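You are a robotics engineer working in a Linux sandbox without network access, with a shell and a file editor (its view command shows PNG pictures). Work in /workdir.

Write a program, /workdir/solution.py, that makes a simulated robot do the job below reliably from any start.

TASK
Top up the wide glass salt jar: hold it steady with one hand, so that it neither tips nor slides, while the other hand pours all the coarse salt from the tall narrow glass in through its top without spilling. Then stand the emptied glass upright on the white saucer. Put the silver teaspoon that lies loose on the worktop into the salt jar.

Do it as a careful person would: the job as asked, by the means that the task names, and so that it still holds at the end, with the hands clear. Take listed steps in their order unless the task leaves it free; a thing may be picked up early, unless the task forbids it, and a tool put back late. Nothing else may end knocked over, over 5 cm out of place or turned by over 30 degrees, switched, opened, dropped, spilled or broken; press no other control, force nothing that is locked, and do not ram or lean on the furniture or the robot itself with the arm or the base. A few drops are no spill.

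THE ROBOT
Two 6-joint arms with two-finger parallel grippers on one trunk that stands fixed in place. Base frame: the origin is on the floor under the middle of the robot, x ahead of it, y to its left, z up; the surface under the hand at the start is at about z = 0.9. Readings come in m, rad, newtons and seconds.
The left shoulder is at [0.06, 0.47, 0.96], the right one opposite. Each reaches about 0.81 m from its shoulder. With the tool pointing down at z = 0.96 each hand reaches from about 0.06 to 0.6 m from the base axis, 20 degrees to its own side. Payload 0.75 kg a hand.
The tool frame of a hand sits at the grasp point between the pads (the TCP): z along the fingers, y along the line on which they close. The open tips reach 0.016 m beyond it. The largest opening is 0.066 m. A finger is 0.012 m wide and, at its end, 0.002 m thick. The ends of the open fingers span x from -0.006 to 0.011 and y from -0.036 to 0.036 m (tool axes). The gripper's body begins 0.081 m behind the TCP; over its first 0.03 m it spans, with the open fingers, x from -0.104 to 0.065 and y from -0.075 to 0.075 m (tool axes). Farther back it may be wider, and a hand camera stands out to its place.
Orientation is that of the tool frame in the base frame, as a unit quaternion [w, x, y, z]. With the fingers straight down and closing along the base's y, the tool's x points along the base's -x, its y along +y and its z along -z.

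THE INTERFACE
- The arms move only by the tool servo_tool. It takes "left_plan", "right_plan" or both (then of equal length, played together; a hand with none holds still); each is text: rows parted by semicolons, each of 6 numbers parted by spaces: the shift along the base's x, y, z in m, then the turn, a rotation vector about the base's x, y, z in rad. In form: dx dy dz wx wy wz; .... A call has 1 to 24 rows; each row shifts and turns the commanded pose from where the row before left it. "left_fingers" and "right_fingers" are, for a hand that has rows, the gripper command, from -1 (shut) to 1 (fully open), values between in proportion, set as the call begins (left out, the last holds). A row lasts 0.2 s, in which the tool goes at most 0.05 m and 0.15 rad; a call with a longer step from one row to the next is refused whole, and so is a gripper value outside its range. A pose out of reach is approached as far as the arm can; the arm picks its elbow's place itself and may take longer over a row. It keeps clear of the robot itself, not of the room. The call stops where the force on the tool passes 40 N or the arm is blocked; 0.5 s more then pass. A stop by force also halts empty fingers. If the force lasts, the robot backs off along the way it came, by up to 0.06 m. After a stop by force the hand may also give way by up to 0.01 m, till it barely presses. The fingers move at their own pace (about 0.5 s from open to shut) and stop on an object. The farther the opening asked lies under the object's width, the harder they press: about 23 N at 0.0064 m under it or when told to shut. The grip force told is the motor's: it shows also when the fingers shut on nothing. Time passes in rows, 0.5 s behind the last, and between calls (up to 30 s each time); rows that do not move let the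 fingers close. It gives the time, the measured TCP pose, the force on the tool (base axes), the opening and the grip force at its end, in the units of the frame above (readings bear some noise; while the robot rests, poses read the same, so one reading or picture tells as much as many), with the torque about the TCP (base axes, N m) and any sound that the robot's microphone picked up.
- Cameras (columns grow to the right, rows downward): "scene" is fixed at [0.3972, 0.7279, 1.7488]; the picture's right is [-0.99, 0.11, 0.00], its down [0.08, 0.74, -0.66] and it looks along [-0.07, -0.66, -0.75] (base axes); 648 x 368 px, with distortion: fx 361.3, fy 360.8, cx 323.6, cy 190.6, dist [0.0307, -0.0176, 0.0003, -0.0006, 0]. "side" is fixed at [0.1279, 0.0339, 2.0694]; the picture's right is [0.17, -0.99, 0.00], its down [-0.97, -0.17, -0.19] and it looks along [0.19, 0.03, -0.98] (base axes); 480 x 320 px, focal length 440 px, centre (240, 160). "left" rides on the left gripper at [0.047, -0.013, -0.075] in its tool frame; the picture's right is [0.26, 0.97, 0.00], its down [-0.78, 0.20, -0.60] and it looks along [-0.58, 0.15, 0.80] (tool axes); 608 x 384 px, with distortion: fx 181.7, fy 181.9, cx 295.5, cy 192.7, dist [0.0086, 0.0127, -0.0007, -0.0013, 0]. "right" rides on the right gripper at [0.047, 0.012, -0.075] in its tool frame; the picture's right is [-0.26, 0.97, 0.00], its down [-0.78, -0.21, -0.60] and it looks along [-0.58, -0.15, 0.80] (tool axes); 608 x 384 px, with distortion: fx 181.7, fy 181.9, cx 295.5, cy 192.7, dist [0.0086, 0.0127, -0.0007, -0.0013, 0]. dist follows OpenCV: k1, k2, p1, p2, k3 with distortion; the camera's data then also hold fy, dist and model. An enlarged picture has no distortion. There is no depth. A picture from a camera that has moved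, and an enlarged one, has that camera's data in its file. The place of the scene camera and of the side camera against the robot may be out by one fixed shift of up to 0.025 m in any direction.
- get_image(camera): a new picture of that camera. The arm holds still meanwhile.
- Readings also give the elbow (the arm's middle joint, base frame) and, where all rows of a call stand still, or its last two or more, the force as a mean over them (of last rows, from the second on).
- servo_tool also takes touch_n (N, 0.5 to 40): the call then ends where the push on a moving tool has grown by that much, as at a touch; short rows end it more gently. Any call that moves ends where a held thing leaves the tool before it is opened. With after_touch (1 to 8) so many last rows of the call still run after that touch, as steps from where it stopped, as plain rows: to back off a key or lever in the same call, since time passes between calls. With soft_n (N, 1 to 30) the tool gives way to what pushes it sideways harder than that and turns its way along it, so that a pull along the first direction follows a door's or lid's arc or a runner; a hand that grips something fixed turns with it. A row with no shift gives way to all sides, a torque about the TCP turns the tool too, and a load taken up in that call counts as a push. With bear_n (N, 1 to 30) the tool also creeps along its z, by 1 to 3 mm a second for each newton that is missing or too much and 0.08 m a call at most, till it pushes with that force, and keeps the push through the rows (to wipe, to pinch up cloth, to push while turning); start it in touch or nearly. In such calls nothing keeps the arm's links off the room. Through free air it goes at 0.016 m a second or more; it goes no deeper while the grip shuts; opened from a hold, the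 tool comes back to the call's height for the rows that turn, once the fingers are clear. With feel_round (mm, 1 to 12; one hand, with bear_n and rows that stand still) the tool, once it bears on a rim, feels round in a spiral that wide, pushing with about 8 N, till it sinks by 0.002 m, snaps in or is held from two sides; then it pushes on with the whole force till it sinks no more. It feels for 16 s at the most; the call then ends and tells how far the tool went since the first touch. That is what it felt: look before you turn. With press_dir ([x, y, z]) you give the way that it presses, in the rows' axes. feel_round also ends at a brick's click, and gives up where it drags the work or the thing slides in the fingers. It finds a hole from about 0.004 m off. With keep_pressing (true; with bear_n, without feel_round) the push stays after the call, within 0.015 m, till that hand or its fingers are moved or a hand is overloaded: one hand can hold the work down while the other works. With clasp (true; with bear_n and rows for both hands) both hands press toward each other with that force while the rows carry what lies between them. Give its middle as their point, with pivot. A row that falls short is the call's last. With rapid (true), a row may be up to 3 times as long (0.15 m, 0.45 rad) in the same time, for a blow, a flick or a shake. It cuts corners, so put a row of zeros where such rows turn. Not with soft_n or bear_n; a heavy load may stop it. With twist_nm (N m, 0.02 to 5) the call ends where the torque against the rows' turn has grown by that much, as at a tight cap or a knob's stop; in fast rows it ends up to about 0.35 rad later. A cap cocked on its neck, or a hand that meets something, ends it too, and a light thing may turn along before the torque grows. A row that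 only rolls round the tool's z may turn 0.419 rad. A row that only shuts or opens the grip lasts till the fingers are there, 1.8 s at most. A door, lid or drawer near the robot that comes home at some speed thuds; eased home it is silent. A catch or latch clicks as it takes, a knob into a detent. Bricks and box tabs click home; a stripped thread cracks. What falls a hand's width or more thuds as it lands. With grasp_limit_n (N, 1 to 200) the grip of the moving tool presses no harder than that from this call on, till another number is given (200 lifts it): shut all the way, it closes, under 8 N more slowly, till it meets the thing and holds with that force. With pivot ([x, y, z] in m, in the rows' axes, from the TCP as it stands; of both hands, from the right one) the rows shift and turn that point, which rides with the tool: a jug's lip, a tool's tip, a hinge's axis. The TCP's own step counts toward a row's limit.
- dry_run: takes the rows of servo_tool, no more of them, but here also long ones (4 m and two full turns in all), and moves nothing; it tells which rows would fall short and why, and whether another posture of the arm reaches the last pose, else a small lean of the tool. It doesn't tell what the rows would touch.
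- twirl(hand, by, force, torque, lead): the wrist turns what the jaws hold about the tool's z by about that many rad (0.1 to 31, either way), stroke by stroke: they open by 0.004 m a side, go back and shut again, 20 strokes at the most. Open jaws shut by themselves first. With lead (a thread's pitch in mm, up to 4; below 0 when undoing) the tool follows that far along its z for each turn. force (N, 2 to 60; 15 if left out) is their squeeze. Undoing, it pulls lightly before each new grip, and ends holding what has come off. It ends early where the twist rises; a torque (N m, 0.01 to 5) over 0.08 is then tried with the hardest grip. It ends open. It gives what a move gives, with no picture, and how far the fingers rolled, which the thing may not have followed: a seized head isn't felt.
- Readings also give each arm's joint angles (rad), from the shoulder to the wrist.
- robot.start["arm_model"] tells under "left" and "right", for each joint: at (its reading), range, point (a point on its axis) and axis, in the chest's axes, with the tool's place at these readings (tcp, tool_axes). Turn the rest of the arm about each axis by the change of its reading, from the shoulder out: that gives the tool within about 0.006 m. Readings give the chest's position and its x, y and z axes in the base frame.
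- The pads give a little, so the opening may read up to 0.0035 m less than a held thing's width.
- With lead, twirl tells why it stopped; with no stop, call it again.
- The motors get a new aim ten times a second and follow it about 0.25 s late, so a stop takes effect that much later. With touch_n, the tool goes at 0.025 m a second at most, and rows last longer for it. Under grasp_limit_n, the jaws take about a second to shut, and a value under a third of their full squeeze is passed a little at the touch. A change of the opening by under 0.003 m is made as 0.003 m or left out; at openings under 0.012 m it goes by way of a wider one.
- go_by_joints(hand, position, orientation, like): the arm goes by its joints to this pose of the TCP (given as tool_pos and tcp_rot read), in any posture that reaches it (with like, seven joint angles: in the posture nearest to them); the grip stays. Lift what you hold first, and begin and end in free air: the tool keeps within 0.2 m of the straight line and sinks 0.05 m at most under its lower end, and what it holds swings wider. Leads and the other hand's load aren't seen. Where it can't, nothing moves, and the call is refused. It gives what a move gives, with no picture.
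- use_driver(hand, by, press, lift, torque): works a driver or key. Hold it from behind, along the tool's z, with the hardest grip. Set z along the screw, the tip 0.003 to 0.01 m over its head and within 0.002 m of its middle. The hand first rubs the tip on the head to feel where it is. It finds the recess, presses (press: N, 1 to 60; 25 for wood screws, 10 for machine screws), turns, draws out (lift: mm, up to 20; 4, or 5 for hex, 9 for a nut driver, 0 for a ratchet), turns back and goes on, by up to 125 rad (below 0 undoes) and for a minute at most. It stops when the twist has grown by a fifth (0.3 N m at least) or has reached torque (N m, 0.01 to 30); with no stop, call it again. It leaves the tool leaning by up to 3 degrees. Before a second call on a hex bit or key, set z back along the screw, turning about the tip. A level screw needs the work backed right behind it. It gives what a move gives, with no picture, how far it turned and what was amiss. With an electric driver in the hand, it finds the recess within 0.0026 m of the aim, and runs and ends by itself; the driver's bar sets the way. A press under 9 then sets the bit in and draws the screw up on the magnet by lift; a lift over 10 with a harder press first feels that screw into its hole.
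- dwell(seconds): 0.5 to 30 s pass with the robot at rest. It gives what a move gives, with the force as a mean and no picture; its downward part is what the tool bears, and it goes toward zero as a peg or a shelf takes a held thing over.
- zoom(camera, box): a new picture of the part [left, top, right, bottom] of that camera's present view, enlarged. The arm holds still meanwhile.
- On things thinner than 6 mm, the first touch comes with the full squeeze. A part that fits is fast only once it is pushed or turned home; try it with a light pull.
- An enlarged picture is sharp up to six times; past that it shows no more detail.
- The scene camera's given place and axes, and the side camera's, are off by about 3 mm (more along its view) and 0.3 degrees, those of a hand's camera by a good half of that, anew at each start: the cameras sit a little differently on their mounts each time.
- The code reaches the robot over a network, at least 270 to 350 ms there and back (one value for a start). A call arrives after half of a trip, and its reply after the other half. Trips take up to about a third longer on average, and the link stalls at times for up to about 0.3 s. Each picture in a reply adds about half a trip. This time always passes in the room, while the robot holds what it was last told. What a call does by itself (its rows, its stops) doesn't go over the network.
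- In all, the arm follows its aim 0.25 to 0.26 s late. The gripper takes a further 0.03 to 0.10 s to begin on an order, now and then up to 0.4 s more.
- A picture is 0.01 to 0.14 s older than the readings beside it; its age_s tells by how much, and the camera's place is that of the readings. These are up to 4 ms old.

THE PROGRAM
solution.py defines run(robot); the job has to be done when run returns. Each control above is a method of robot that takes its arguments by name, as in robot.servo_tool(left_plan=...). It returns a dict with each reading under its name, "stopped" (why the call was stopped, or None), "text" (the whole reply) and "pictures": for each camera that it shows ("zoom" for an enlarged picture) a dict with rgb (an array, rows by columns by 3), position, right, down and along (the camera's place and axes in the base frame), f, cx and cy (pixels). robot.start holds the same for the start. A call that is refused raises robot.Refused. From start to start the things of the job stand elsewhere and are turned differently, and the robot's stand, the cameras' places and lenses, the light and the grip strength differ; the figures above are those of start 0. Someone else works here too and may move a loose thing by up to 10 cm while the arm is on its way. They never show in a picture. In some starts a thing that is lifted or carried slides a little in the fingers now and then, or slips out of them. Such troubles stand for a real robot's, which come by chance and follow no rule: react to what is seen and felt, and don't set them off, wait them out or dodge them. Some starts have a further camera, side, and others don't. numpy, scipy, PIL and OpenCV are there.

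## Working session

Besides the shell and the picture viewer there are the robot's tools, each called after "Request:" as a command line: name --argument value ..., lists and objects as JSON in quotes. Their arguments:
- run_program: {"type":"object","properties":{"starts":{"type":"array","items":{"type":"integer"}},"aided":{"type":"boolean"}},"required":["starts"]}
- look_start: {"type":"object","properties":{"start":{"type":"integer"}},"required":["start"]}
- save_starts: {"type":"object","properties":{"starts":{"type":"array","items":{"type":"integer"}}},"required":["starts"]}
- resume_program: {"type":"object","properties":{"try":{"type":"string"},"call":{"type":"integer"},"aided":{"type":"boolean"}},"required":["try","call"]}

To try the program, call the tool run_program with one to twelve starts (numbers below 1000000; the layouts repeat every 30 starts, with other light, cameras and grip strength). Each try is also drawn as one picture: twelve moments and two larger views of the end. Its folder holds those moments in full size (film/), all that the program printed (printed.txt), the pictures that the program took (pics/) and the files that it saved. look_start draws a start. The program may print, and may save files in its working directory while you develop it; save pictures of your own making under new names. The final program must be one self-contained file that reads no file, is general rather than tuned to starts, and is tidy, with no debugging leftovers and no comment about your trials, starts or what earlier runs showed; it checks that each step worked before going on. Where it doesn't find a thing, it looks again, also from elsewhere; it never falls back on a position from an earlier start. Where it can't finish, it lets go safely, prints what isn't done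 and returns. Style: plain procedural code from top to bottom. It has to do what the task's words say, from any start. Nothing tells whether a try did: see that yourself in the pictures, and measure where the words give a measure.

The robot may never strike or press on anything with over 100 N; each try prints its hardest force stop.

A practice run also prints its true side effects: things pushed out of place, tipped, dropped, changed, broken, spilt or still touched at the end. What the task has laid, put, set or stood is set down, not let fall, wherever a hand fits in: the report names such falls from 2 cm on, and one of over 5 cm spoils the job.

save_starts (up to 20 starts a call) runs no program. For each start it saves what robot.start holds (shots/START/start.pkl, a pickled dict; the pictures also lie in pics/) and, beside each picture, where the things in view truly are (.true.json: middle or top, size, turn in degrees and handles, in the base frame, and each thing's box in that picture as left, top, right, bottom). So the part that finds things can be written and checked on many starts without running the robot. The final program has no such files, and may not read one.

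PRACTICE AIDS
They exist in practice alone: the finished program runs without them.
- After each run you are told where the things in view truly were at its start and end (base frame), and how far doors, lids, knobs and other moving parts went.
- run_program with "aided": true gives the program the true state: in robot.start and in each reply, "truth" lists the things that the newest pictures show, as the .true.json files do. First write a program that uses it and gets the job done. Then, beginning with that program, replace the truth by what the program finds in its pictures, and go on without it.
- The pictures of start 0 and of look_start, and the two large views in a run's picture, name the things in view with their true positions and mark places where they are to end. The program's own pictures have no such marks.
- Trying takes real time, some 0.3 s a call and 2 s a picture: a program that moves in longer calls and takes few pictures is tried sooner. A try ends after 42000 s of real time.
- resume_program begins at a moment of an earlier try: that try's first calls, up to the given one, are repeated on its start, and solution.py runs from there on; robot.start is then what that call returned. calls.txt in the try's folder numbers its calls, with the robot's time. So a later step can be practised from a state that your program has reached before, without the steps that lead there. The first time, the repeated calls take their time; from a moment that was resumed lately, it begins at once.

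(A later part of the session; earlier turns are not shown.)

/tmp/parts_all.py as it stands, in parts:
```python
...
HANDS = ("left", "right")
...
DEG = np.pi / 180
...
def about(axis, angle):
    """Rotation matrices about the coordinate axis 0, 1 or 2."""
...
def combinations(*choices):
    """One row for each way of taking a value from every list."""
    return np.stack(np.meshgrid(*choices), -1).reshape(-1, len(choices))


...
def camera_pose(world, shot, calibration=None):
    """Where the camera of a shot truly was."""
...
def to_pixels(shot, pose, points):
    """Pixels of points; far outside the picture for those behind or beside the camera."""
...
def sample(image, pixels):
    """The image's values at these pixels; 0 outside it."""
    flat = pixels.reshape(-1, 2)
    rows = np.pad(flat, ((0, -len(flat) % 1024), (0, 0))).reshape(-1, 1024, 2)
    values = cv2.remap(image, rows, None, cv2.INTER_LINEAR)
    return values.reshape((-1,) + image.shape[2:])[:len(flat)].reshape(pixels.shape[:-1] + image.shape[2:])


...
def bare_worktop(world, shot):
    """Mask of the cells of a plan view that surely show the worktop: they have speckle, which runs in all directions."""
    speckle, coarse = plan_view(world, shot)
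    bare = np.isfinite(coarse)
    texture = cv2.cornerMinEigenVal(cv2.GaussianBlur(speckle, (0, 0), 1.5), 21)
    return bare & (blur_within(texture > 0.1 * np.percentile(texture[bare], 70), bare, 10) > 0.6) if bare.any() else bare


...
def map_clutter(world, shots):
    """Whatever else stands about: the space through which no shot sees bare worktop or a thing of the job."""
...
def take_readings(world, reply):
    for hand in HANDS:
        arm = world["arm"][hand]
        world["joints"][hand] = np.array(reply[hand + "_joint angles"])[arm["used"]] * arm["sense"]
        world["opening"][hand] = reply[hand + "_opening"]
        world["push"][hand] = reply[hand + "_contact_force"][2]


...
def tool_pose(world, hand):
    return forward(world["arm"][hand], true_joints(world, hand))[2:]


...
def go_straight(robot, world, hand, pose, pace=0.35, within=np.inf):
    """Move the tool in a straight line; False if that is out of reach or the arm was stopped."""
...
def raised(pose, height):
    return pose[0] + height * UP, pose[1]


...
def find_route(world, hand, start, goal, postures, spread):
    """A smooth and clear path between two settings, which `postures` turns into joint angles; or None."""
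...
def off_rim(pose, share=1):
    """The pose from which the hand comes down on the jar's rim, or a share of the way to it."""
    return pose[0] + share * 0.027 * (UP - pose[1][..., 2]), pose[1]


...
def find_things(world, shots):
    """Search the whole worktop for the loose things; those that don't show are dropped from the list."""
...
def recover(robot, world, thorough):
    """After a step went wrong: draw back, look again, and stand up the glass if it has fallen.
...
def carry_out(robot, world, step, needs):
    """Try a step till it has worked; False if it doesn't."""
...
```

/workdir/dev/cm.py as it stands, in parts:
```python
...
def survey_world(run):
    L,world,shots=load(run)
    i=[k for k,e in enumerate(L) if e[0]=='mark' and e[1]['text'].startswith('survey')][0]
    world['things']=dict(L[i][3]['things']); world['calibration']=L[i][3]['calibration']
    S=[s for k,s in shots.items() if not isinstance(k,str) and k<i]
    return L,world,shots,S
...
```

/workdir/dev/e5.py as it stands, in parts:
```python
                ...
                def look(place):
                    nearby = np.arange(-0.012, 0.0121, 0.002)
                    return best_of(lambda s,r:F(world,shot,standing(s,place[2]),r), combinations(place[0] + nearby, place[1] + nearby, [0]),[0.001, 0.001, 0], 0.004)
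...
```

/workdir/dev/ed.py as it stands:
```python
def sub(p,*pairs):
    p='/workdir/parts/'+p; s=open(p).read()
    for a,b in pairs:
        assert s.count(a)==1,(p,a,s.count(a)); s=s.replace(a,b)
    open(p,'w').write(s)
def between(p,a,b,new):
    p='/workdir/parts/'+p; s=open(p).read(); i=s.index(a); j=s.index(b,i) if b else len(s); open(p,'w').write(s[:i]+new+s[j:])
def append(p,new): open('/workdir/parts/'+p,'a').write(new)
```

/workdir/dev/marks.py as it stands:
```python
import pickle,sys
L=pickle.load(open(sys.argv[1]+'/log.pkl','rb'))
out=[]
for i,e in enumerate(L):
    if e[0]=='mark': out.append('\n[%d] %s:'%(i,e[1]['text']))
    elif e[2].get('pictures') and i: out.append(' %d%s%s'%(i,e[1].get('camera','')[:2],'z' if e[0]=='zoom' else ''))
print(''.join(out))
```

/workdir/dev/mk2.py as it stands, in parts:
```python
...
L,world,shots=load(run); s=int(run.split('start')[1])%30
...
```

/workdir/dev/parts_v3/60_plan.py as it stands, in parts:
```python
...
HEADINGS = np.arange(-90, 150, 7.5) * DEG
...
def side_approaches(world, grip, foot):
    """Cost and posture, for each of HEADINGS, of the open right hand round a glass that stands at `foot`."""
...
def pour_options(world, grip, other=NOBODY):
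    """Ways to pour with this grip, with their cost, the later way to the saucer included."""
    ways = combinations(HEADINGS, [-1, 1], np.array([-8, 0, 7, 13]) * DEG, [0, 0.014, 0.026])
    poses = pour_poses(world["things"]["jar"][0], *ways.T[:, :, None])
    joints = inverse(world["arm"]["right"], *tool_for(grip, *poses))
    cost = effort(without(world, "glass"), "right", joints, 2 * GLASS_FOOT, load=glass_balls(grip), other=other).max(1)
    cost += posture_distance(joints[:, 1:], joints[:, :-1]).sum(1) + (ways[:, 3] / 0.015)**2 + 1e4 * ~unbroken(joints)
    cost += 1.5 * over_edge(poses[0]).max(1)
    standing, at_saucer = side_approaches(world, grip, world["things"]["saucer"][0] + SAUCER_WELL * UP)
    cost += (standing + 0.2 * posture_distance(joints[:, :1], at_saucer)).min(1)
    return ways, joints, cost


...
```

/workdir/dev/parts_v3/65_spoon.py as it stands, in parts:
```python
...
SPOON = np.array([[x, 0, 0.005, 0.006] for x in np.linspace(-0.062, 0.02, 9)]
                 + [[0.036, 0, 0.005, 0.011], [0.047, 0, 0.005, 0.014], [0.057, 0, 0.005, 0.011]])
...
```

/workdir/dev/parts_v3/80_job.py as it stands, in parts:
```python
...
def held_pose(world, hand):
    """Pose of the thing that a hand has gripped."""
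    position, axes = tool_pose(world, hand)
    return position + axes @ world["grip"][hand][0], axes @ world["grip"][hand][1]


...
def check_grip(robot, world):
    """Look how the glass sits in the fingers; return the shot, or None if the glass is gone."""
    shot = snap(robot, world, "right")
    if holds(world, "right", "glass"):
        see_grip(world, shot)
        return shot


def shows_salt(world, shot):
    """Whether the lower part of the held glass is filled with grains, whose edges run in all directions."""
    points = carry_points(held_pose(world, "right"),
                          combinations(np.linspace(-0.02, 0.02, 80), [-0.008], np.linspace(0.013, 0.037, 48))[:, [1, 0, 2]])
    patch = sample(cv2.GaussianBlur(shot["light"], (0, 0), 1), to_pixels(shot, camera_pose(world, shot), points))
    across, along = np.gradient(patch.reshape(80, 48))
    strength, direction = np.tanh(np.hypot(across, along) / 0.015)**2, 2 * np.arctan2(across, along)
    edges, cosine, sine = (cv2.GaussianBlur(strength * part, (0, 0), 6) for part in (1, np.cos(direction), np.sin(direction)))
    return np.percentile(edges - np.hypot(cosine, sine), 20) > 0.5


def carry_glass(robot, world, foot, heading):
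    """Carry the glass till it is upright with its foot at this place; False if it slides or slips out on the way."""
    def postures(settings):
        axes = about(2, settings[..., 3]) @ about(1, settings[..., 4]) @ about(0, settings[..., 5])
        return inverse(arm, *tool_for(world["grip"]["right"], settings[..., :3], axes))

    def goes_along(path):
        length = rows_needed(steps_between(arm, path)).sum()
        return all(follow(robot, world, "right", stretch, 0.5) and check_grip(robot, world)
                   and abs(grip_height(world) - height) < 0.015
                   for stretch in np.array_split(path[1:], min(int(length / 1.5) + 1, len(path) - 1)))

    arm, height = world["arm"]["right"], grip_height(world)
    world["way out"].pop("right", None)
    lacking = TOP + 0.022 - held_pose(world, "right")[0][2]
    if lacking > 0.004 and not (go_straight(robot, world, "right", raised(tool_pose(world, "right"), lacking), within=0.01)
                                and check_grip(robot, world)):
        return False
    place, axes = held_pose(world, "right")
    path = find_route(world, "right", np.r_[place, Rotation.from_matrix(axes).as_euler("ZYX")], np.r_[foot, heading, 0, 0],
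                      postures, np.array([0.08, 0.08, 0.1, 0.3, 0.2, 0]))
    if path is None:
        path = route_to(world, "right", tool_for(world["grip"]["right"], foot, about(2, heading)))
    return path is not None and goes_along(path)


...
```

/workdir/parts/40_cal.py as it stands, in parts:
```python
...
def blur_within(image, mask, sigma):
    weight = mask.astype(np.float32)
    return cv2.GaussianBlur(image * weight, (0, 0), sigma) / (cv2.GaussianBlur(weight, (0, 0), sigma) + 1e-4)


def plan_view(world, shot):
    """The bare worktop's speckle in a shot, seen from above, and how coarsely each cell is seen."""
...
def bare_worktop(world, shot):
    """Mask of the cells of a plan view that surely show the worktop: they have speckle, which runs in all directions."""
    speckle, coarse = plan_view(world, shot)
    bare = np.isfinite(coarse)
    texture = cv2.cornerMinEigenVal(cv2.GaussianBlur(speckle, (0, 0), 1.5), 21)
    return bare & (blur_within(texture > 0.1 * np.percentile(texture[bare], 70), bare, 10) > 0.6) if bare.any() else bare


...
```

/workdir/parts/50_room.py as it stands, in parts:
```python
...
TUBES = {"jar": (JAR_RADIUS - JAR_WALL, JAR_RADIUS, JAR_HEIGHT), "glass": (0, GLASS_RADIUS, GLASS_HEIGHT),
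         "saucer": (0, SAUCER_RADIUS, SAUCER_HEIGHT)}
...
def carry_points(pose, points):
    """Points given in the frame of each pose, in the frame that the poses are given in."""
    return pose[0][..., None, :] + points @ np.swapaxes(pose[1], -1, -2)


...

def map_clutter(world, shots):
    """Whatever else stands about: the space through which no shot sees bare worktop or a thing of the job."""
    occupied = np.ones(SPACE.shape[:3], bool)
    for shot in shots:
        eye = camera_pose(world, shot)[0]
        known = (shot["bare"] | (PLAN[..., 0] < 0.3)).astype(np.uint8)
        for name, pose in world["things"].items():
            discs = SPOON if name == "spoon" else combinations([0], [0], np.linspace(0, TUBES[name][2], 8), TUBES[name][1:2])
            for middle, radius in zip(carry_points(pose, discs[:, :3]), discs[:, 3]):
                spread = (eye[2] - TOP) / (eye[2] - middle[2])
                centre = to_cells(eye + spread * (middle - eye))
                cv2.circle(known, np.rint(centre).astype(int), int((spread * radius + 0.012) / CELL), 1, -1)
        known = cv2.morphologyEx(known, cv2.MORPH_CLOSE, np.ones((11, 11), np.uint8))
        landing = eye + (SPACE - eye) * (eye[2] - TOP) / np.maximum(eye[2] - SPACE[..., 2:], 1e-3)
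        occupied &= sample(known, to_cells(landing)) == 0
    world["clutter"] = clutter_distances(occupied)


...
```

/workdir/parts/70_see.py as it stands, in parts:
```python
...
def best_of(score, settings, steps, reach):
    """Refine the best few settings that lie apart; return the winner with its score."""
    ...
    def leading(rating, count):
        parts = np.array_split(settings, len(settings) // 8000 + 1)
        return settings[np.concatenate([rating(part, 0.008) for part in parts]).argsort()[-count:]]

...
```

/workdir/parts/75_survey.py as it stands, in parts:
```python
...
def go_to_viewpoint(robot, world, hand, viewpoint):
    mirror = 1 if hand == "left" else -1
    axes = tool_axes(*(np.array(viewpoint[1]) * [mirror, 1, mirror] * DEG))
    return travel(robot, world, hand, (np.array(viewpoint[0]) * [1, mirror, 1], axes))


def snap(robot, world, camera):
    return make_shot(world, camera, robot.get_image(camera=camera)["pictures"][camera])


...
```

```bash
cd /workdir/dev; python3 - <<'EOF'
from ed import *
sub('40_cal.py',('''    """Mask of the cells of a plan view that surely show the worktop: they have speckle, which runs in all directions."""
    speckle, coarse = plan_view(world, shot)
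    bare = np.isfinite(coarse)
    texture = cv2.cornerMinEigenVal(cv2.GaussianBlur(speckle, (0, 0), 1.5), 21)
    return bare & (blur_within(texture > 0.1 * np.percentile(texture[bare], 70), bare, 10) > 0.6) if bare.any() else bare
''','''    """Mask of the cells of a plan view that surely show the worktop, by speckle that runs in all directions."""
    speckle, coarse = plan_view(world, shot)
    texture = cv2.cornerMinEigenVal(cv2.GaussianBlur(speckle, (0, 0), 1.5), 21)
    return np.isfinite(coarse) & (blur_within(texture > 0.007**2, np.isfinite(coarse), 10) > 0.6)
'''))
EOF
python3 marks.py ../runs/028_start18 | cut -c1-150 | tail -60; cat est.py
```

```text
[169] shows_salt -> False:
[170] plan_pour -> [15. -1. 13. 14.]: 172ri
[173] best_of -> [ 0  0  1 -7 -7] 0.74:
[176] tip_glass -> True:
[178] set_fingers left -> 0.034:
[180] pour_salt -> True:
[183] travel left -> True: 184le 185scz 186siz 188ri
[189] best_of -> [ 2  0 -8 22 10] 0.81: 191ri
[192] best_of -> [-1  0  0 15 -2] 0.85: 194ri
[195] best_of -> [ 0  0  0  5 -6] 0.87: 197ri
[198] best_of -> [  2   0   1 -18  12] 0.80: 200ri
[201] best_of -> [ 0 -1  0  0 -9] 0.81: 203ri
[204] best_of -> [-2  2 -1 34 10] 0.73: 206ri
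[207] best_of -> [ 0 -1  0 -3 -9] 0.69:
[208] carry_glass -> True: 209le 210ri 211scz 212siz
[213] still_there saucer -> True:
[225] sink_to_touch right -> True:
[226] lower_glass -> True: 227le 228ri 229scz 230siz
[231] still_there saucer -> True:
[233] set_fingers right -> 0.066: 235ri
[236] best_of -> [ 2 -3  0] 0.68:
[237] close_look glass -> True:
[240] travel right -> True:
[241] stand_glass -> True:
[242] plan_spoon -> True:
[244] set_fingers left -> 0.0299:
[246] travel left -> True: 247le 248scz 249siz
[250] best_of -> [0 0 8] 0.73:
[251] close_look spoon -> True:
[252] come_to left spoon -> True: 255le
[256] best_of -> [-16  15  75] 0.13:
[257] close_look spoon -> False:
[258] take_spoon -> False:
[259] put_spoon -> False: 261le 262ri 263scz 264siz
[265] best_of -> [ 422  193 1366] 0.69:
[266] search spoon -> [0.422  0.1931 0.9   ] [0. 0. 1.] 0.69:
[267] recover -> None:
[268] plan_spoon -> True:
[270] set_fingers left -> 0.0299:
[272] travel left -> True: 273le 274scz 275siz
[276] best_of -> [0 0 8] 0.72:
[277] close_look spoon -> True:
[278] come_to left spoon -> True: 280le
[281] best_of -> [0 0 0] 0.71:
[282] close_look spoon -> True:
[290] sink_to_touch left -> True:
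[292] set_fingers left -> 0.0099:
[293] grip_thing left spoon -> True:
[295] take_spoon -> True:
[297] travel left -> True: 298le 299ri 300scz 301siz
[302] still_there jar -> True:
[306] set_fingers left -> 0.0238:
[309] travel left -> True: 310le 311scz 312siz
[313] best_of -> [485 -85 756] 0.23:
[314] search spoon -> [ 0.4846 -0.0846  0.9   ] [0. 0. 1.] 0.23:
[316] travel left -> True: 317scz 318siz
[319] best_of -> [485 -85 756] 0.25:
[320] search spoon -> [ 0.4846 -0.0846  0.9   ] [0. 0. 1.] 0.25:
[321] put_spoon -> True:
[322] end:
from off import *
def draw_est(world,shot,things,sc=1,gam=0.8):
    im=canvas(shot,sc,gam); pose=camera_pose(world,shot)
    for name,(p,R) in things.items():
        eye=(pose[0]-p)@R
        dots(im,shot,pose,carry_points((p,R),outline(name,eye,0)),(0,0,255),sc)
        if name=='jar': dots(im,shot,pose,np.vstack([ring(p,r,TOP+JAR_HEIGHT) for r in (0.063,0.058)]),(255,0,0),sc)
    for h in HANDS:
        _,_,p,R=forward(world['arm'][h],shot['joints'][h]+world['calibration'][OFFSETS[h]]); g=shot['opening'][h]/2+0.001
        dots(im,shot,pose,carry_points((p,R),np.array([[x,s*g,0.016] for x in (-0.004,0.007) for s in (-1,1)])),(0,255,0),sc)
    return im
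def after(L,i):
    j=i+1
    while j<len(L)-1 and L[j][0]!='servo_tool': j+=1
    return L[j-1][3]['things'] if L[j-1][3] else {}
if __name__=='__main__':
    ims=[];lab=[]
    for spec in sys.argv[3:]:
        run,idx=spec.split(':'); L,world,shots=load(run)
        for i in map(int,idx.split(',')):
            ims.append(draw_est(world,shots[i],after(L,i),float(sys.argv[2]))); lab.append(i)
    montage(ims,int(sys.argv[1]),'/workdir/v/m1.png',1,lab)
```

```bash
cd /workdir/dev; cat mk2.py; python3 marks.py ../runs/020_start12 | cut -c1-150 | sed -n 28,75p; cat f4.py; ls ../runs/021_start12 ../runs/022_start12; cat ../runs/020_start12/printed.txt | head -30
```

```text
# mk2.py RUN logidx body.py : logged test program that continues from a log entry; body defines test(robot, world)
from off import *
import base64,zlib,json
run,idx,body=sys.argv[1],int(sys.argv[2]),sys.argv[3]
L,world,shots=load(run); s=int(run.split('start')[1])%30
CL=np.load('/workdir/dev/clutter_1.npy')
for f in glob.glob(f'/workdir/shots/{s}/pics/*.true.json'):
    for t in json.load(open(f))['things']:
        if t['name']=='washer programme dial': sh=np.rint((np.array(t['centre'][:2])-[0.192,0.641])*100).astype(int)
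occ=ndimage.shift(CL,np.r_[sh,0],order=0,mode='nearest')
w={k:world[k] for k in ('arm','loose','poured','stop','way out','survey','push','missed')}
w.update(L[idx][3])
for e in L[:idx+1]:
    if 'time' in e[2]: take_readings(world,e[2])
w['joints']=world['joints']; w['opening']=world['opening']
w['overview']={c:{**o,'light':0*np.abs(o['light']),'green':None} for c,o in world['overview'].items()}
st={k:v for k,v in L[0][2].items() if k not in('pictures','truth')}; st['pictures']={}
print('call number',sum(e[0] not in('mark','start') for e in L[:idx+1]), L[idx][0])
txt=src+open('wrap.py').read()+'''
import base64,zlib
W,OCC,ST=pickle.loads(zlib.decompress(base64.b64decode(%r)))
W["clutter"]=clutter_distances(OCC)
def _run(robot):
    LOG[0]=('start',{},ST,{}); WORLD.append(W); test(robot,W)
'''%base64.b64encode(zlib.compress(pickle.dumps((w,occ,st)))).decode()+open(body).read()
open('/workdir/solution.py','w').write(txt); print(len(txt))
[69] come_to right glass -> True: 72ri
[73] best_of -> [ 487 -184 -654] 0.69:
[74] close_look glass -> True: 79ri
[80] best_of -> [ 486 -184 -654] 0.76:
[81] close_look glass -> True:
[83] set_fingers right -> 0.052:
[84] grip_thing right glass -> True:
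[85] take_glass -> True:
[86] plan_hold -> 3.8:
[88] set_fingers left -> 0.034:
[91] travel left -> True: 92le 93scz 94siz
[95] best_of -> [344  77   0] 0.56:
[96] close_look jar -> True:
[97] come_to left jar -> True: 100le
[101] best_of -> [344  77   0] 0.57:
[102] close_look jar -> True:
[106] set_fingers left -> 0.0099: 107le
[108] best_of -> [344  74   0] 0.46:
[109] close_look jar -> True:
[110] hold_jar -> True:
[111] plan_pour -> [15. -1. 13. 14.]: 114ri
[115] best_of -> [-3 -1 -2 15  3] 0.80:
[117] follow right -> False:
[118] carry_glass -> False:
[119] pour_salt -> False:
[121] set_fingers right -> 0.0655:
[124] set_fingers left -> 0.0338: 126le 127ri 128scz 129siz
[130] best_of -> [405 -51   0] 0.22:
[131] search glass -> [ 0.405  -0.0513  0.    ] 0.22:
[132] recover -> None:
[133] plan_grasp -> 4.0 h22 pitch 24:
[135] set_fingers right -> 0.0655:
[137] travel right -> True: 138ri 139scz 140siz
[141] best_of -> [353 -54   0] 0.30:
[142] search glass -> [ 0.353  -0.0539  0.    ] 0.30:
[143] best_of -> [348 -51 393] 0.23:
[144] close_look glass -> False:
[145] come_to right glass -> False:
[146] take_glass -> False:
[147] pour_salt -> False: 149le 150ri 151scz 152siz
[153] best_of -> [353 -54   0] 0.24:
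[154] search glass -> [ 0.353  -0.0543  0.    ] 0.24:
[155] recover -> None:
[156] plan_grasp -> 4.0 h22 pitch 24:
[158] set_fingers right -> 0.0655:
[160] travel right -> True: 161ri 162scz 163siz
[164] best_of -> [353 -54   0] 0.30:
[165] search glass -> [ 0.353  -0.0539  0.    ] 0.30:
# offline: righting a fallen glass at random places
from fake import *
import fake
rng=np.random.default_rng(int(sys.argv[1]))
traced('plan_righting',lambda a,r:'R%.0f p%.0f r%.0f s%.0f'%(r['cost'],np.arcsin(-r['grip'][1][2,2])/DEG,r['grip'][1][0,2]>0,np.arcsin(r['axes'][2,1])/DEG))
traced('set_glass_down'); traced('route_to',lambda a,r:a[0]['holding']['right'] and 'J')
for n in range(int(sys.argv[2])):
    s=rng.integers(30); w=mkworld(s); T=w['things']
    while True:
        a,b=[(T['glass'][0],T['jar'][0]),(T['jar'][0],T['saucer'][0])][rng.integers(2)]
        c=a+(b-a)*rng.uniform(0,0.8)+rng.normal(size=3)*0.03; h=rng.uniform(-np.pi,np.pi)
        pts=c[:2]+np.linspace(-0.06,0.06,5)[:,None]*heading_vector(np.array(h))[:2]
        if np.linalg.norm(pts-T['jar'][0][:2],axis=1).min()>0.097 and np.linalg.norm(pts-T['saucer'][0][:2],axis=1).min()>0.08 and pts[:,0].min()>0.28: break
    T['glass']=fallen(np.r_[c[:2],h]); w['grip']['right']=side_grip(0.4,0.05); LOGS.clear(); t=time.time()
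    off.right_glass(Robot,w); m=w['stat']
    ok='glass' in T and not has_fallen(w,'glass')
    print(s,c[:2],'%.0f'%(h/DEG),'jar %.3f'%np.linalg.norm(pts-T['jar'][0][:2],axis=1).min(),'OK' if ok else 'BAD','gap %.0f %s tilt %.0f th %.2f'%(m['gap'][0]*1e3,m['gap'][1],m['tilt'],m.get('theta right',9)),*[x for x in LOGS if x!='set_glass_down!'],ok and T['glass'][0][:2],'%.0fs'%(time.time()-t),flush=True)
../runs/021_start12:
calls.txt
film
film.png
pics
printed.txt
solution.py

../runs/022_start12:
calls.txt
film
film.png
log.pkl
pics
printed.txt
solution.py
  [116] STOP stopped in row 19 (right hand): the held thing left the tool; the commanded pose is now the measured one time: 191.9 left_tool_pos: [0.4033, 0.0695, 1.0221] left_tcp_rot: [0.343, 0.634, -0.609, 0.331] left
  [117] follow right -> False
  [118] carry_glass -> False
  [119] pour_salt -> False
  [144] close_look glass -> False
  [145] come_to right glass -> False
  [146] take_glass -> False
  [147] pour_salt -> False
  [167] close_look glass -> False
  [168] come_to right glass -> False
  [169] take_glass -> False
  [170] pour_salt -> False
Not done: pour the salt into the jar; stand the glass on the saucer; put the teaspoon into the jar
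```

```bash
cd /workdir/dev; python3 - <<'EOF'
s=open('mk2.py').read()
a=s.index("CL=np.load"); b=s.index("w={k:")
s=s[:a]+'''import cm
_,w0,_,S=cm.survey_world(run)
for x in S: x['bare']=bare_worktop(w0,x)
map_clutter(w0,S); occ=w0['clutter']==0
world['bare']=(sum(x['bare'] for x in S)>=3).astype(np.float32)
'''+s[b:]
s=s.replace("'push','missed')","'push','missed','bare')")
open('mk2.py','w').write(s)
EOF
cat > t_right.py <<'EOF'
def test(robot, world):
    world['sag'] = dict.fromkeys(HANDS, np.zeros(6)); take_readings(world, robot.start); world['aim']['right'] = world['joints']['right']
    world['way out']['left'] = off_rim(tool_pose(world, 'left'))
    recover(robot, world, False)
    print(world['things'])
    steps = [(pour_salt, ("glass", "jar", "saucer")), (stand_glass, ("glass", "saucer"))]
    while steps and carry_out(robot, world, *steps[0][:2]):
        steps.pop(0)
    print('left', steps)
EOF
python3 mk2.py 020_start12 116 t_right.py
```

```text
call number 68 servo_tool
113848
```

Request:
resume_program --try "020_start12" --call 68 --aided true

```text
start 12: the program ran to its end; ended at 560 s after 167 calls; force stops 0; side effects: none; picture: runs/029_start12/film.png
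truly, at the start (base frame, m): salt jar middle [0.34, 0.073, 0.959], turned -158.0 degrees; beer glass middle [0.481, -0.187, 0.963], turned -97.0 degrees; saucer middle [0.344, -0.179, 0.907], turned -167.0 degrees; long teaspoon middle [0.393, 0.422, 0.904], turned -56.0 degrees; saucepan middle [0.451, -0.752, 0.967], turned 75.0 degrees; slotted turner middle [0.635, -0.425, 0.951], turned -49.0 degrees; washer programme dial middle [0.192, 0.691, 0.793], turned to 0.0 degrees (shut 0.0, open 270.0)
truly, at the end (base frame, m): salt jar middle [0.341, 0.07, 0.959], turned -155.0 degrees; beer glass middle [0.346, -0.176, 0.969], turned -173.0 degrees; saucer middle [0.344, -0.179, 0.907], turned -167.0 degrees; long teaspoon middle [0.393, 0.422, 0.904], turned -56.0 degrees; dishwasher half load button middle [0.238, -0.211, 0.783], slid to -0.0 (shut 0.0, open 0.002); dishwasher delay button middle [0.238, -0.174, 0.783], slid to -0.0 (shut 0.0, open 0.002); nylon scraper middle [0.741, 0.16, 1.011], turned 73.0 degrees; tongs arm middle [0.726, 0.089, 0.996], turned to 0.2 degrees (shut 0.0, open 18.0); fork middle [0.731, 0.307, 0.982], turned 117.0 degrees; kitchen tongs middle [0.754, 0.082, 1.02], turned 167.0 degrees; fork middle [0.774, 0.252, 0.999], turned -83.0 degrees; fork middle [0.76, 0.293, 0.999], turned -18.0 degrees; fork middle [0.746, 0.329, 0.973], turned 96.0 degrees; dishwasher power button middle [0.238, 0.163, 0.783], slid to -0.0 (shut 0.0, open 0.002); utensil crock middle [0.765, 0.143, 0.97], turned -90.0 degrees; dishwasher eco button middle [0.238, 0.119, 0.783], slid to -0.0 (shut 0.0, open 0.002)
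truly, parts that move: washer programme dial turns from 0 (shut) to 270 (open) degrees: 0 at the start, 0 to 0 on the way, 0 at the end; tongs arm turns from 0 (shut) to 18 (open) degrees: 0.2 at the start, 0.2 to 0.2 on the way, 0.2 at the end; dishwasher intensive button slides from 0 (shut) to 2 (open) mm: -0 at the start, -0 to -0 on the way, -0 at the end; dishwasher auto button slides from 0 (shut) to 2 (open) mm: -0 at the start, -0 to -0 on the way, -0 at the end; dishwasher eco button slides from 0 (shut) to 2 (open) mm: -0 at the start, -0 to -0 on the way, -0 at the end; dishwasher power button slides from 0 (shut) to 2 (open) mm: -0 at the start, -0 to -0 on the way, -0 at the end; washer start button slides from 0 (shut) to 2 (open) mm: -0 at the start, -0 to -0 on the way, -0 at the end; washer spin speed button slides from 0 (shut) to 2 (open) mm: -0 at the start, -0 to -0 on the way, -0 at the end
  [48] plan_righting -> 5.1
{'saucer': (array([ 0.3489, -0.1755,  0.9   ]), array([[ 1., -0.,  0.],
       [ 0.,  1.,  0.],
       [ 0.,  0.,  1.]])), 'jar': (array([0.3445, 0.0755, 0.9   ]), array([[ 1., -0.,  0.],
       [ 0.,  1.,  0.],
       [ 0.,  0.,  1.]])), 'spoon': (array([0.3921, 0.4269, 0.9   ]), array([[ 0.56731268,  0.82350247,  0.        ],
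       [-0.82350247,  0.56731268,  0.        ],
       [ 0.        ,  0.        ,  1.        ]])), 'glass': (array([ 0.46105989, -0.05201119,  0.9       ]), array([[-0.38268343, -0.92387953,  0.        ],
       [ 0.92387953, -0.38268343,  0.        ],
       [ 0.        ,  0.        ,  1.        ]]))}
left []
```

View /workdir/runs/029_start12/film.png

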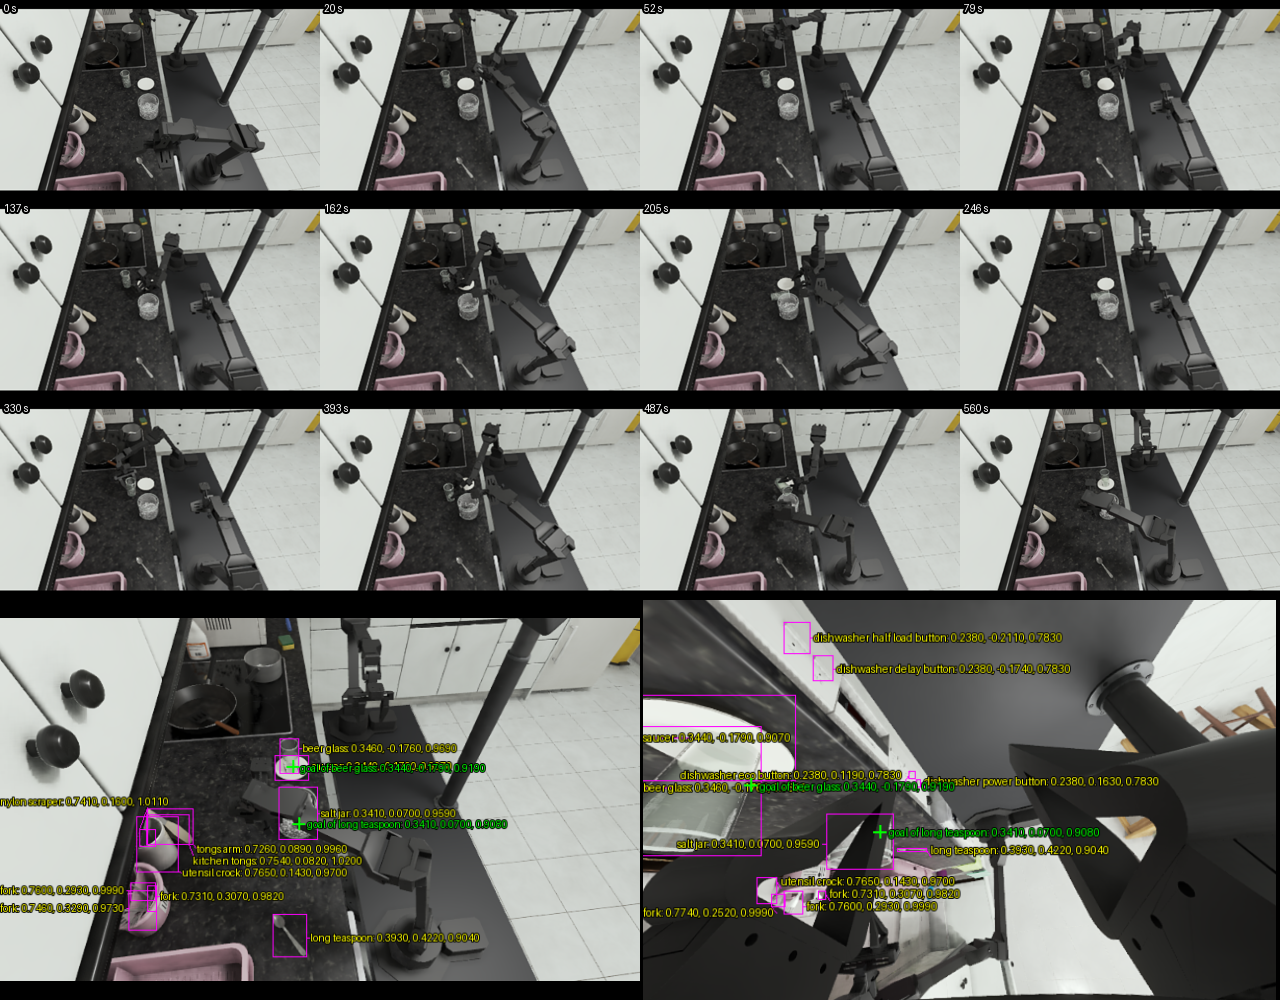

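```bash
cd /workdir/dev; python3 marks.py ../runs/029_start12 | cut -c1-150 | head -60; cat ed.py
```

```text
[2] set_fingers right -> 0.0655:
[5] set_fingers left -> 0.0338:
[9] travel left -> True:
[11] travel left -> True: 12le
[14] travel left -> True: 15le
[17] travel left -> True: 18le
[20] travel left -> True:
[22] travel right -> True: 23ri
[25] travel right -> True: 26ri
[28] travel right -> True: 29ri
[31] travel right -> True: 32scz 33scz 34scz 35siz 36siz 37siz
[38] best_of -> [ 349 -175    0] 0.91:
[39] search saucer -> [ 0.3489 -0.1755  0.9   ] [0. 0. 1.] 0.91:
[40] best_of -> [345  76   0] 0.79:
[41] search jar -> [0.3445 0.0755 0.9   ] [0. 0. 1.] 0.79:
[42] best_of -> [405 -51   0] 0.27:
[43] search glass -> [ 0.4045 -0.0511  0.9   ] [0. 0. 1.] 0.27:
[44] best_of -> [ 392  -50 3202] 0.81:
[45] search glass -> [ 0.4542 -0.0467  0.9258] [-1.   -0.06  0.03] 0.81:
[46] best_of -> [ 392  427 5316] 0.74:
[47] search spoon -> [0.3921 0.4269 0.9   ] [0. 0. 1.] 0.74:
[48] plan_righting -> 5.1:
[50] set_fingers right -> 0.0655:
[52] travel right -> True: 53ri 54scz 55siz
[56] best_of -> [ 1  0 -8] 0.52:
[57] close_look glass -> True:
[58] come_to right glass -> True: 60ri
[61] best_of -> [0 0 3] 0.59:
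[62] close_look glass -> True: 65ri
[66] best_of -> [  0  -1 -14] 0.65:
[67] close_look glass -> True:
[69] set_fingers right -> 0.0554:
[70] grip_thing right glass -> True:
[71] take_glass -> True: 73ri
[74] best_of -> [ 1 -1 -1 33  1] 0.71: 76ri
[77] best_of -> [ -1   1   2 -16  -6] 0.67: 79ri
[80] best_of -> [-1 -1 -2 28  8] 0.55: 82ri
[83] best_of -> [  2   1   1 -35  -2] 0.67: 85ri
[86] best_of -> [-1  0  1  8 -1] 0.68: 88ri
[89] best_of -> [ 0  0 -2  3 -4] 0.63: 91ri
[92] best_of -> [ 0  0  1 -3  3] 0.62: 94ri
[95] best_of -> [  0   0   1 -12  -3] 0.60:
[96] carry_glass -> True:
[113] sink_to_touch right -> True:
[114] lower_glass -> True:
[116] set_fingers right -> 0.0655:
[118] set_glass_down -> None:
[119] right_glass -> None:
[120] recover -> None:
[121] plan_grasp -> 4.1 h23 pitch 24:
[123] set_fingers right -> 0.0655:
[126] travel right -> True: 127ri 128scz 129siz
[130] best_of -> [0 0 0] 0.65:
[131] close_look glass -> True:
[132] come_to right glass -> True: 134ri
[135] best_of -> [1 0 0] 0.68:
[136] close_look glass -> True: 139ri
[140] best_of -> [ 0 -1  0] 0.79:
[141] close_look glass -> True:
def sub(p,*pairs):
    p='/workdir/parts/'+p; s=open(p).read()
    for a,b in pairs:
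        assert s.count(a)==1,(p,a,s.count(a)); s=s.replace(a,b)
    open(p,'w').write(s)
def between(p,a,b,new):
    p='/workdir/parts/'+p; s=open(p).read(); i=s.index(a); j=s.index(b,i) if b else len(s); open(p,'w').write(s[:i]+new+s[j:])
def append(p,new): open('/workdir/parts/'+p,'a').write(new)
```

```bash
cd /workdir; awk 'length>120{print FILENAME":"FNR": "length": "$0}' parts/*.py; python3 -m pyflakes --version; cat parts/*.py > /tmp/all.py; python3 - <<'EOF'
import ast,re
src=open('/tmp/all.py').read(); t=ast.parse(src)
names=[]
for n in t.body:
    if isinstance(n,ast.FunctionDef): names.append(n.name)
    elif isinstance(n,ast.Assign):
        for x in ast.walk(n.targets[0]):
            if isinstance(x,ast.Name): names.append(x.id)
print([n for n in names if len(re.findall(r'\b'+n+r'\b',src))<2], [n for n in set(names) if names.count(n)>1])
# unused locals/args
for f in ast.walk(t):
    if isinstance(f,ast.FunctionDef):
        st={x.id for x in ast.walk(f) if isinstance(x,ast.Name) and isinstance(x.ctx,ast.Store)}|{a.arg for a in f.args.args}
        ld={x.id for x in ast.walk(f) if isinstance(x,ast.Name) and isinstance(x.ctx,ast.Load)}
        if st-ld-{'_'}: print(f.name,st-ld-{'_'})
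        sh=st&set(names)
        if sh: print('shadow',f.name,sh)
EOF
```

```text
parts/50_room.py:81: 125:             discs = SPOON if name == "spoon" else combinations([0], [0], np.linspace(0, TUBES[name][2], 8), TUBES[name][1:2])
parts/60_plan.py:165: 121:         options.append({"cost": taking.min() + placing.min(), "grip": grip, "axes": about(2, HEADINGS[taking.argmin()])})
parts/65_spoon.py:7: 122: # Where along the spoon the fingers pinch, and their lean.  Leaning away from the bowl, they would turn its wide end over.
parts/70_see.py:39: 121:     """Mask of the pixels of a shot that show neither an arm nor the jar or the glass, unless that is the thing named."""
parts/75_survey.py:47: 121:         shots += [snap(robot, world, hand) for viewpoint in viewpoints if go_to_viewpoint(robot, world, hand, viewpoint)]
parts/80_job.py:122: 124:                           combinations(np.linspace(-0.02, 0.02, 80), [-0.008], np.linspace(0.013, 0.037, 48))[:, [1, 0, 2]])
parts/80_job.py:126: 126:     edges, cosine, sine = (cv2.GaussianBlur(strength * part, (0, 0), 6) for part in (1, np.cos(direction), np.sin(direction)))
parts/80_job.py:145: 123:     if lacking > 0.004 and not (go_straight(robot, world, "right", raised(tool_pose(world, "right"), lacking), within=0.01)
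parts/80_job.py:149: 123:     path = find_route(world, "right", np.r_[place, Rotation.from_matrix(axes).as_euler("ZYX")], np.r_[foot, heading, 0, 0],
[] []
shadow pour_options {'standing'}
python3.13: No module named pyflakes
```

```bash
cd /workdir/dev; python3 - <<'EOF'
from ed import *
sub('50_room.py',('''def map_clutter(world, shots):''','''def covering_discs(name):
    """Level discs (x, y, z, radius) that stand for a thing, in its frame."""
    if name == "spoon":
        return SPOON
    _, radius, height = TUBES[name]
    return combinations([0], [0], np.linspace(0, height, 8), [radius])


def map_clutter(world, shots):'''),
('''            discs = SPOON if name == "spoon" else combinations([0], [0], np.linspace(0, TUBES[name][2], 8), TUBES[name][1:2])
''','''            discs = covering_discs(name)
'''))
sub('60_plan.py',('''        options.append({"cost": taking.min() + placing.min(), "grip": grip, "axes": about(2, HEADINGS[taking.argmin()])})
''','''        options.append({"cost": taking.min() + placing.min(), "grip": grip,
                        "axes": about(2, HEADINGS[taking.argmin()])})
'''),
('''    standing, at_saucer = side_approaches(''','''    placing, at_saucer = side_approaches('''),
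('''    cost += (standing + 0.2''','''    cost += (placing + 0.2'''))
sub('65_spoon.py',('''# Where along the spoon the fingers pinch, and their lean.  Leaning away from the bowl, they would turn its wide end over.
''','''# Where along the spoon the fingers pinch, and their lean toward the bowl.
# At the handle's wide end, fingers that lean the other way would turn it over.
'''))
sub('70_see.py',('''"""Mask of the pixels of a shot that show neither an arm nor the jar or the glass, unless that is the thing named."""''',
'''"""Mask of the pixels of a shot in which no arm, jar or glass can hide the thing named."""'''))
sub('75_survey.py',('''        shots += [snap(robot, world, hand) for viewpoint in viewpoints if go_to_viewpoint(robot, world, hand, viewpoint)]
''','''        for viewpoint in viewpoints:
            if go_to_viewpoint(robot, world, hand, viewpoint):
                shots.append(snap(robot, world, hand))
'''))
between('80_job.py','    points = carry_points(held_pose(world, "right"),\n','    return np.percentile(edges','''    section = combinations(np.linspace(-0.02, 0.02, 80), [-0.008], np.linspace(0.013, 0.037, 48))[:, [1, 0, 2]]
    pixels = to_pixels(shot, camera_pose(world, shot), carry_points(held_pose(world, "right"), section))
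    across, along = np.gradient(sample(cv2.GaussianBlur(shot["light"], (0, 0), 1), pixels).reshape(80, 48))
    strength, direction = np.tanh(np.hypot(across, along) / 0.015)**2, 2 * np.arctan2(across, along)
    edges, cosine, sine = (cv2.GaussianBlur(strength * part, (0, 0), 6)
                           for part in (1, np.cos(direction), np.sin(direction)))
''')
between('80_job.py','    if lacking > 0.004 and not','    if path is None:\n        path = route_to','''    if lacking > 0.004:
        lifted = raised(tool_pose(world, "right"), lacking)
        if not (go_straight(robot, world, "right", lifted, within=0.01) and check_grip(robot, world)):
            return False
    place, axes = held_pose(world, "right")
    start, goal = np.r_[place, Rotation.from_matrix(axes).as_euler("ZYX")], np.r_[foot, heading, 0, 0]
    path = find_route(world, "right", start, goal, postures, np.array([0.08, 0.08, 0.1, 0.3, 0.2, 0]))
''')
EOF
cd ..; awk 'length>120{print FILENAME":"FNR": "length}' parts/*.py; sed -n '/^def search/,$p' parts/70_see.py; ./build.sh; cd dev; timeout 500 python3 fake.py 1 19 2>&1 | tail -5 | cut -c1-400
```

```text
def search(world, shots, name, low, high, posed=standing):
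    """The best fitting pose of a thing in a rectangle of the worktop, and its fit."""
    def fit(settings, reach):
        return outline_fit(world, shots, name, posed(settings), reach)

    def lone_fit(settings, reach):
        """A light strip is no spoon if it runs on beyond either end, or has no bare worktop beside it."""
        along = 0.11 * heading_vector(settings[:, 2])
        beyond = np.maximum(fit(settings + along, reach), fit(settings - along, reach))
        beside = sample(world["bare"], to_cells(carry_points(posed(settings), outline(name, None, 0.03)))).mean(-1)
        return fit(settings, reach) - np.maximum(beyond, 0) - 0.6 * np.maximum(0.85 - beside, 0)

    def leading(rating, count):
        parts = np.array_split(settings, len(settings) // 8000 + 1)
        return settings[np.concatenate([rating(part, 0.008) for part in parts]).argsort()[-count:]]

    lying, score = name == "spoon" or posed is fallen, lone_fit if name == "spoon" else fit
    headings = np.arange(30 if lying else 1) * 12 * DEG
    settings = combinations(*(np.arange(a, b, 0.01) for a, b in zip(low, high)), headings)
    for other in set(TUBES) & set(world["things"]) - {name}:
        if {name, other} != {"glass", "saucer"} and not has_fallen(world, other):
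            apart = np.linalg.norm(settings[:, :2] - world["things"][other][0][:2], axis=1)
            settings = settings[apart > TUBES[other][1] + TUBES.get(name, (0, 0))[1] - 0.015]
    settings = leading(fit, 5000)
    settings = leading(score, 500)[:, None] + combinations([-0.0025, 0.0025], [-0.0025, 0.0025], [-3 * DEG, 3 * DEG])
    setting, found = best_of(score, settings.reshape(-1, 3) * [1, 1, lying], [0.004, 0.004, 0.08 * lying], 0.008)
    return posed(setting), found
1769 solution.py
1 OK  rows 645 gap 8 lay_spoon tilt 5 thL 0.92 thR 0.78 | g4 h-38 p24 way[38, -1, 13, 14] sp a-34 p75 in3 27s
19 OK  rows 673 gap 6 lay_spoon tilt 10 thL 0.37 thR 0.62 | g17 h15 p12 way[105, 1, 0, 26] sp a-30 p86 in11 14s
```

```bash
cd /workdir/dev; python3 - <<'EOF'
from ed import *
sub('70_see.py',('''    def leading(rating, count):
        parts = np.array_split(settings, len(settings) // 8000 + 1)
        return settings[np.concatenate([rating(part, 0.008) for part in parts]).argsort()[-count:]]

''',''),
('''    settings = leading(fit, 5000)
    settings = leading(score, 500)[:, None] + combinations([-0.0025, 0.0025], [-0.0025, 0.0025], [-3 * DEG, 3 * DEG])
    setting, found = best_of(score, settings.reshape(-1, 3) * [1, 1, lying], [0.004, 0.004, 0.08 * lying], 0.008)
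''','''    settings = shortlist(score, shortlist(fit, settings, 5000), 500)
    finer = combinations([-0.0025, 0.0025], [-0.0025, 0.0025], [-3 * DEG, 3 * DEG] if lying else [0])
    setting, found = best_of(score, (settings[:, None] + finer).reshape(-1, 3), [0.004, 0.004, 0.08 * lying], 0.008)
'''),
('''def search(world''','''def shortlist(score, settings, count):
    """So many of the settings that fit best at a rough look."""
    parts = np.array_split(settings, len(settings) // 8000 + 1)
    return settings[np.concatenate([score(part, 0.008) for part in parts]).argsort()[-count:]]


def search(world'''),
('''    lying, score = name == "spoon" or posed is fallen, lone_fit if name == "spoon" else fit
''','''    score = lone_fit if name == "spoon" else fit
    lying = name == "spoon" or posed is fallen
'''))
EOF
cat > ss4.py <<'EOF'
from cm import *
for run in sys.argv[1:]:
    L,world,shots,S=survey_world(run); old=dict(world['things'])
    for s in S: s['bare']=bare_worktop(world,s)
    world['bare']=(sum(s['bare'] for s in S)>=3).astype(np.float32)
    find_things(world,S)
    print(run,{k:np.round(1000*(world['things'][k][0]-old[k][0])[:2]) for k in old})
EOF
python3 ss4.py 028_start25 023_start12 028_start29; cd ..; ./build.sh
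```

```text
028_start25 {'saucer': array([0., 0.]), 'jar': array([ 0., -0.]), 'glass': array([-0.,  0.]), 'spoon': array([135., 766.])}
023_start12 {'saucer': array([-0., -0.]), 'jar': array([ 0., -0.]), 'glass': array([-0., -0.]), 'spoon': array([-0.,  0.])}
028_start29 {'saucer': array([-0., -0.]), 'jar': array([0., 0.]), 'glass': array([-0., -0.]), 'spoon': array([-0., -0.])}
1772 solution.py
```

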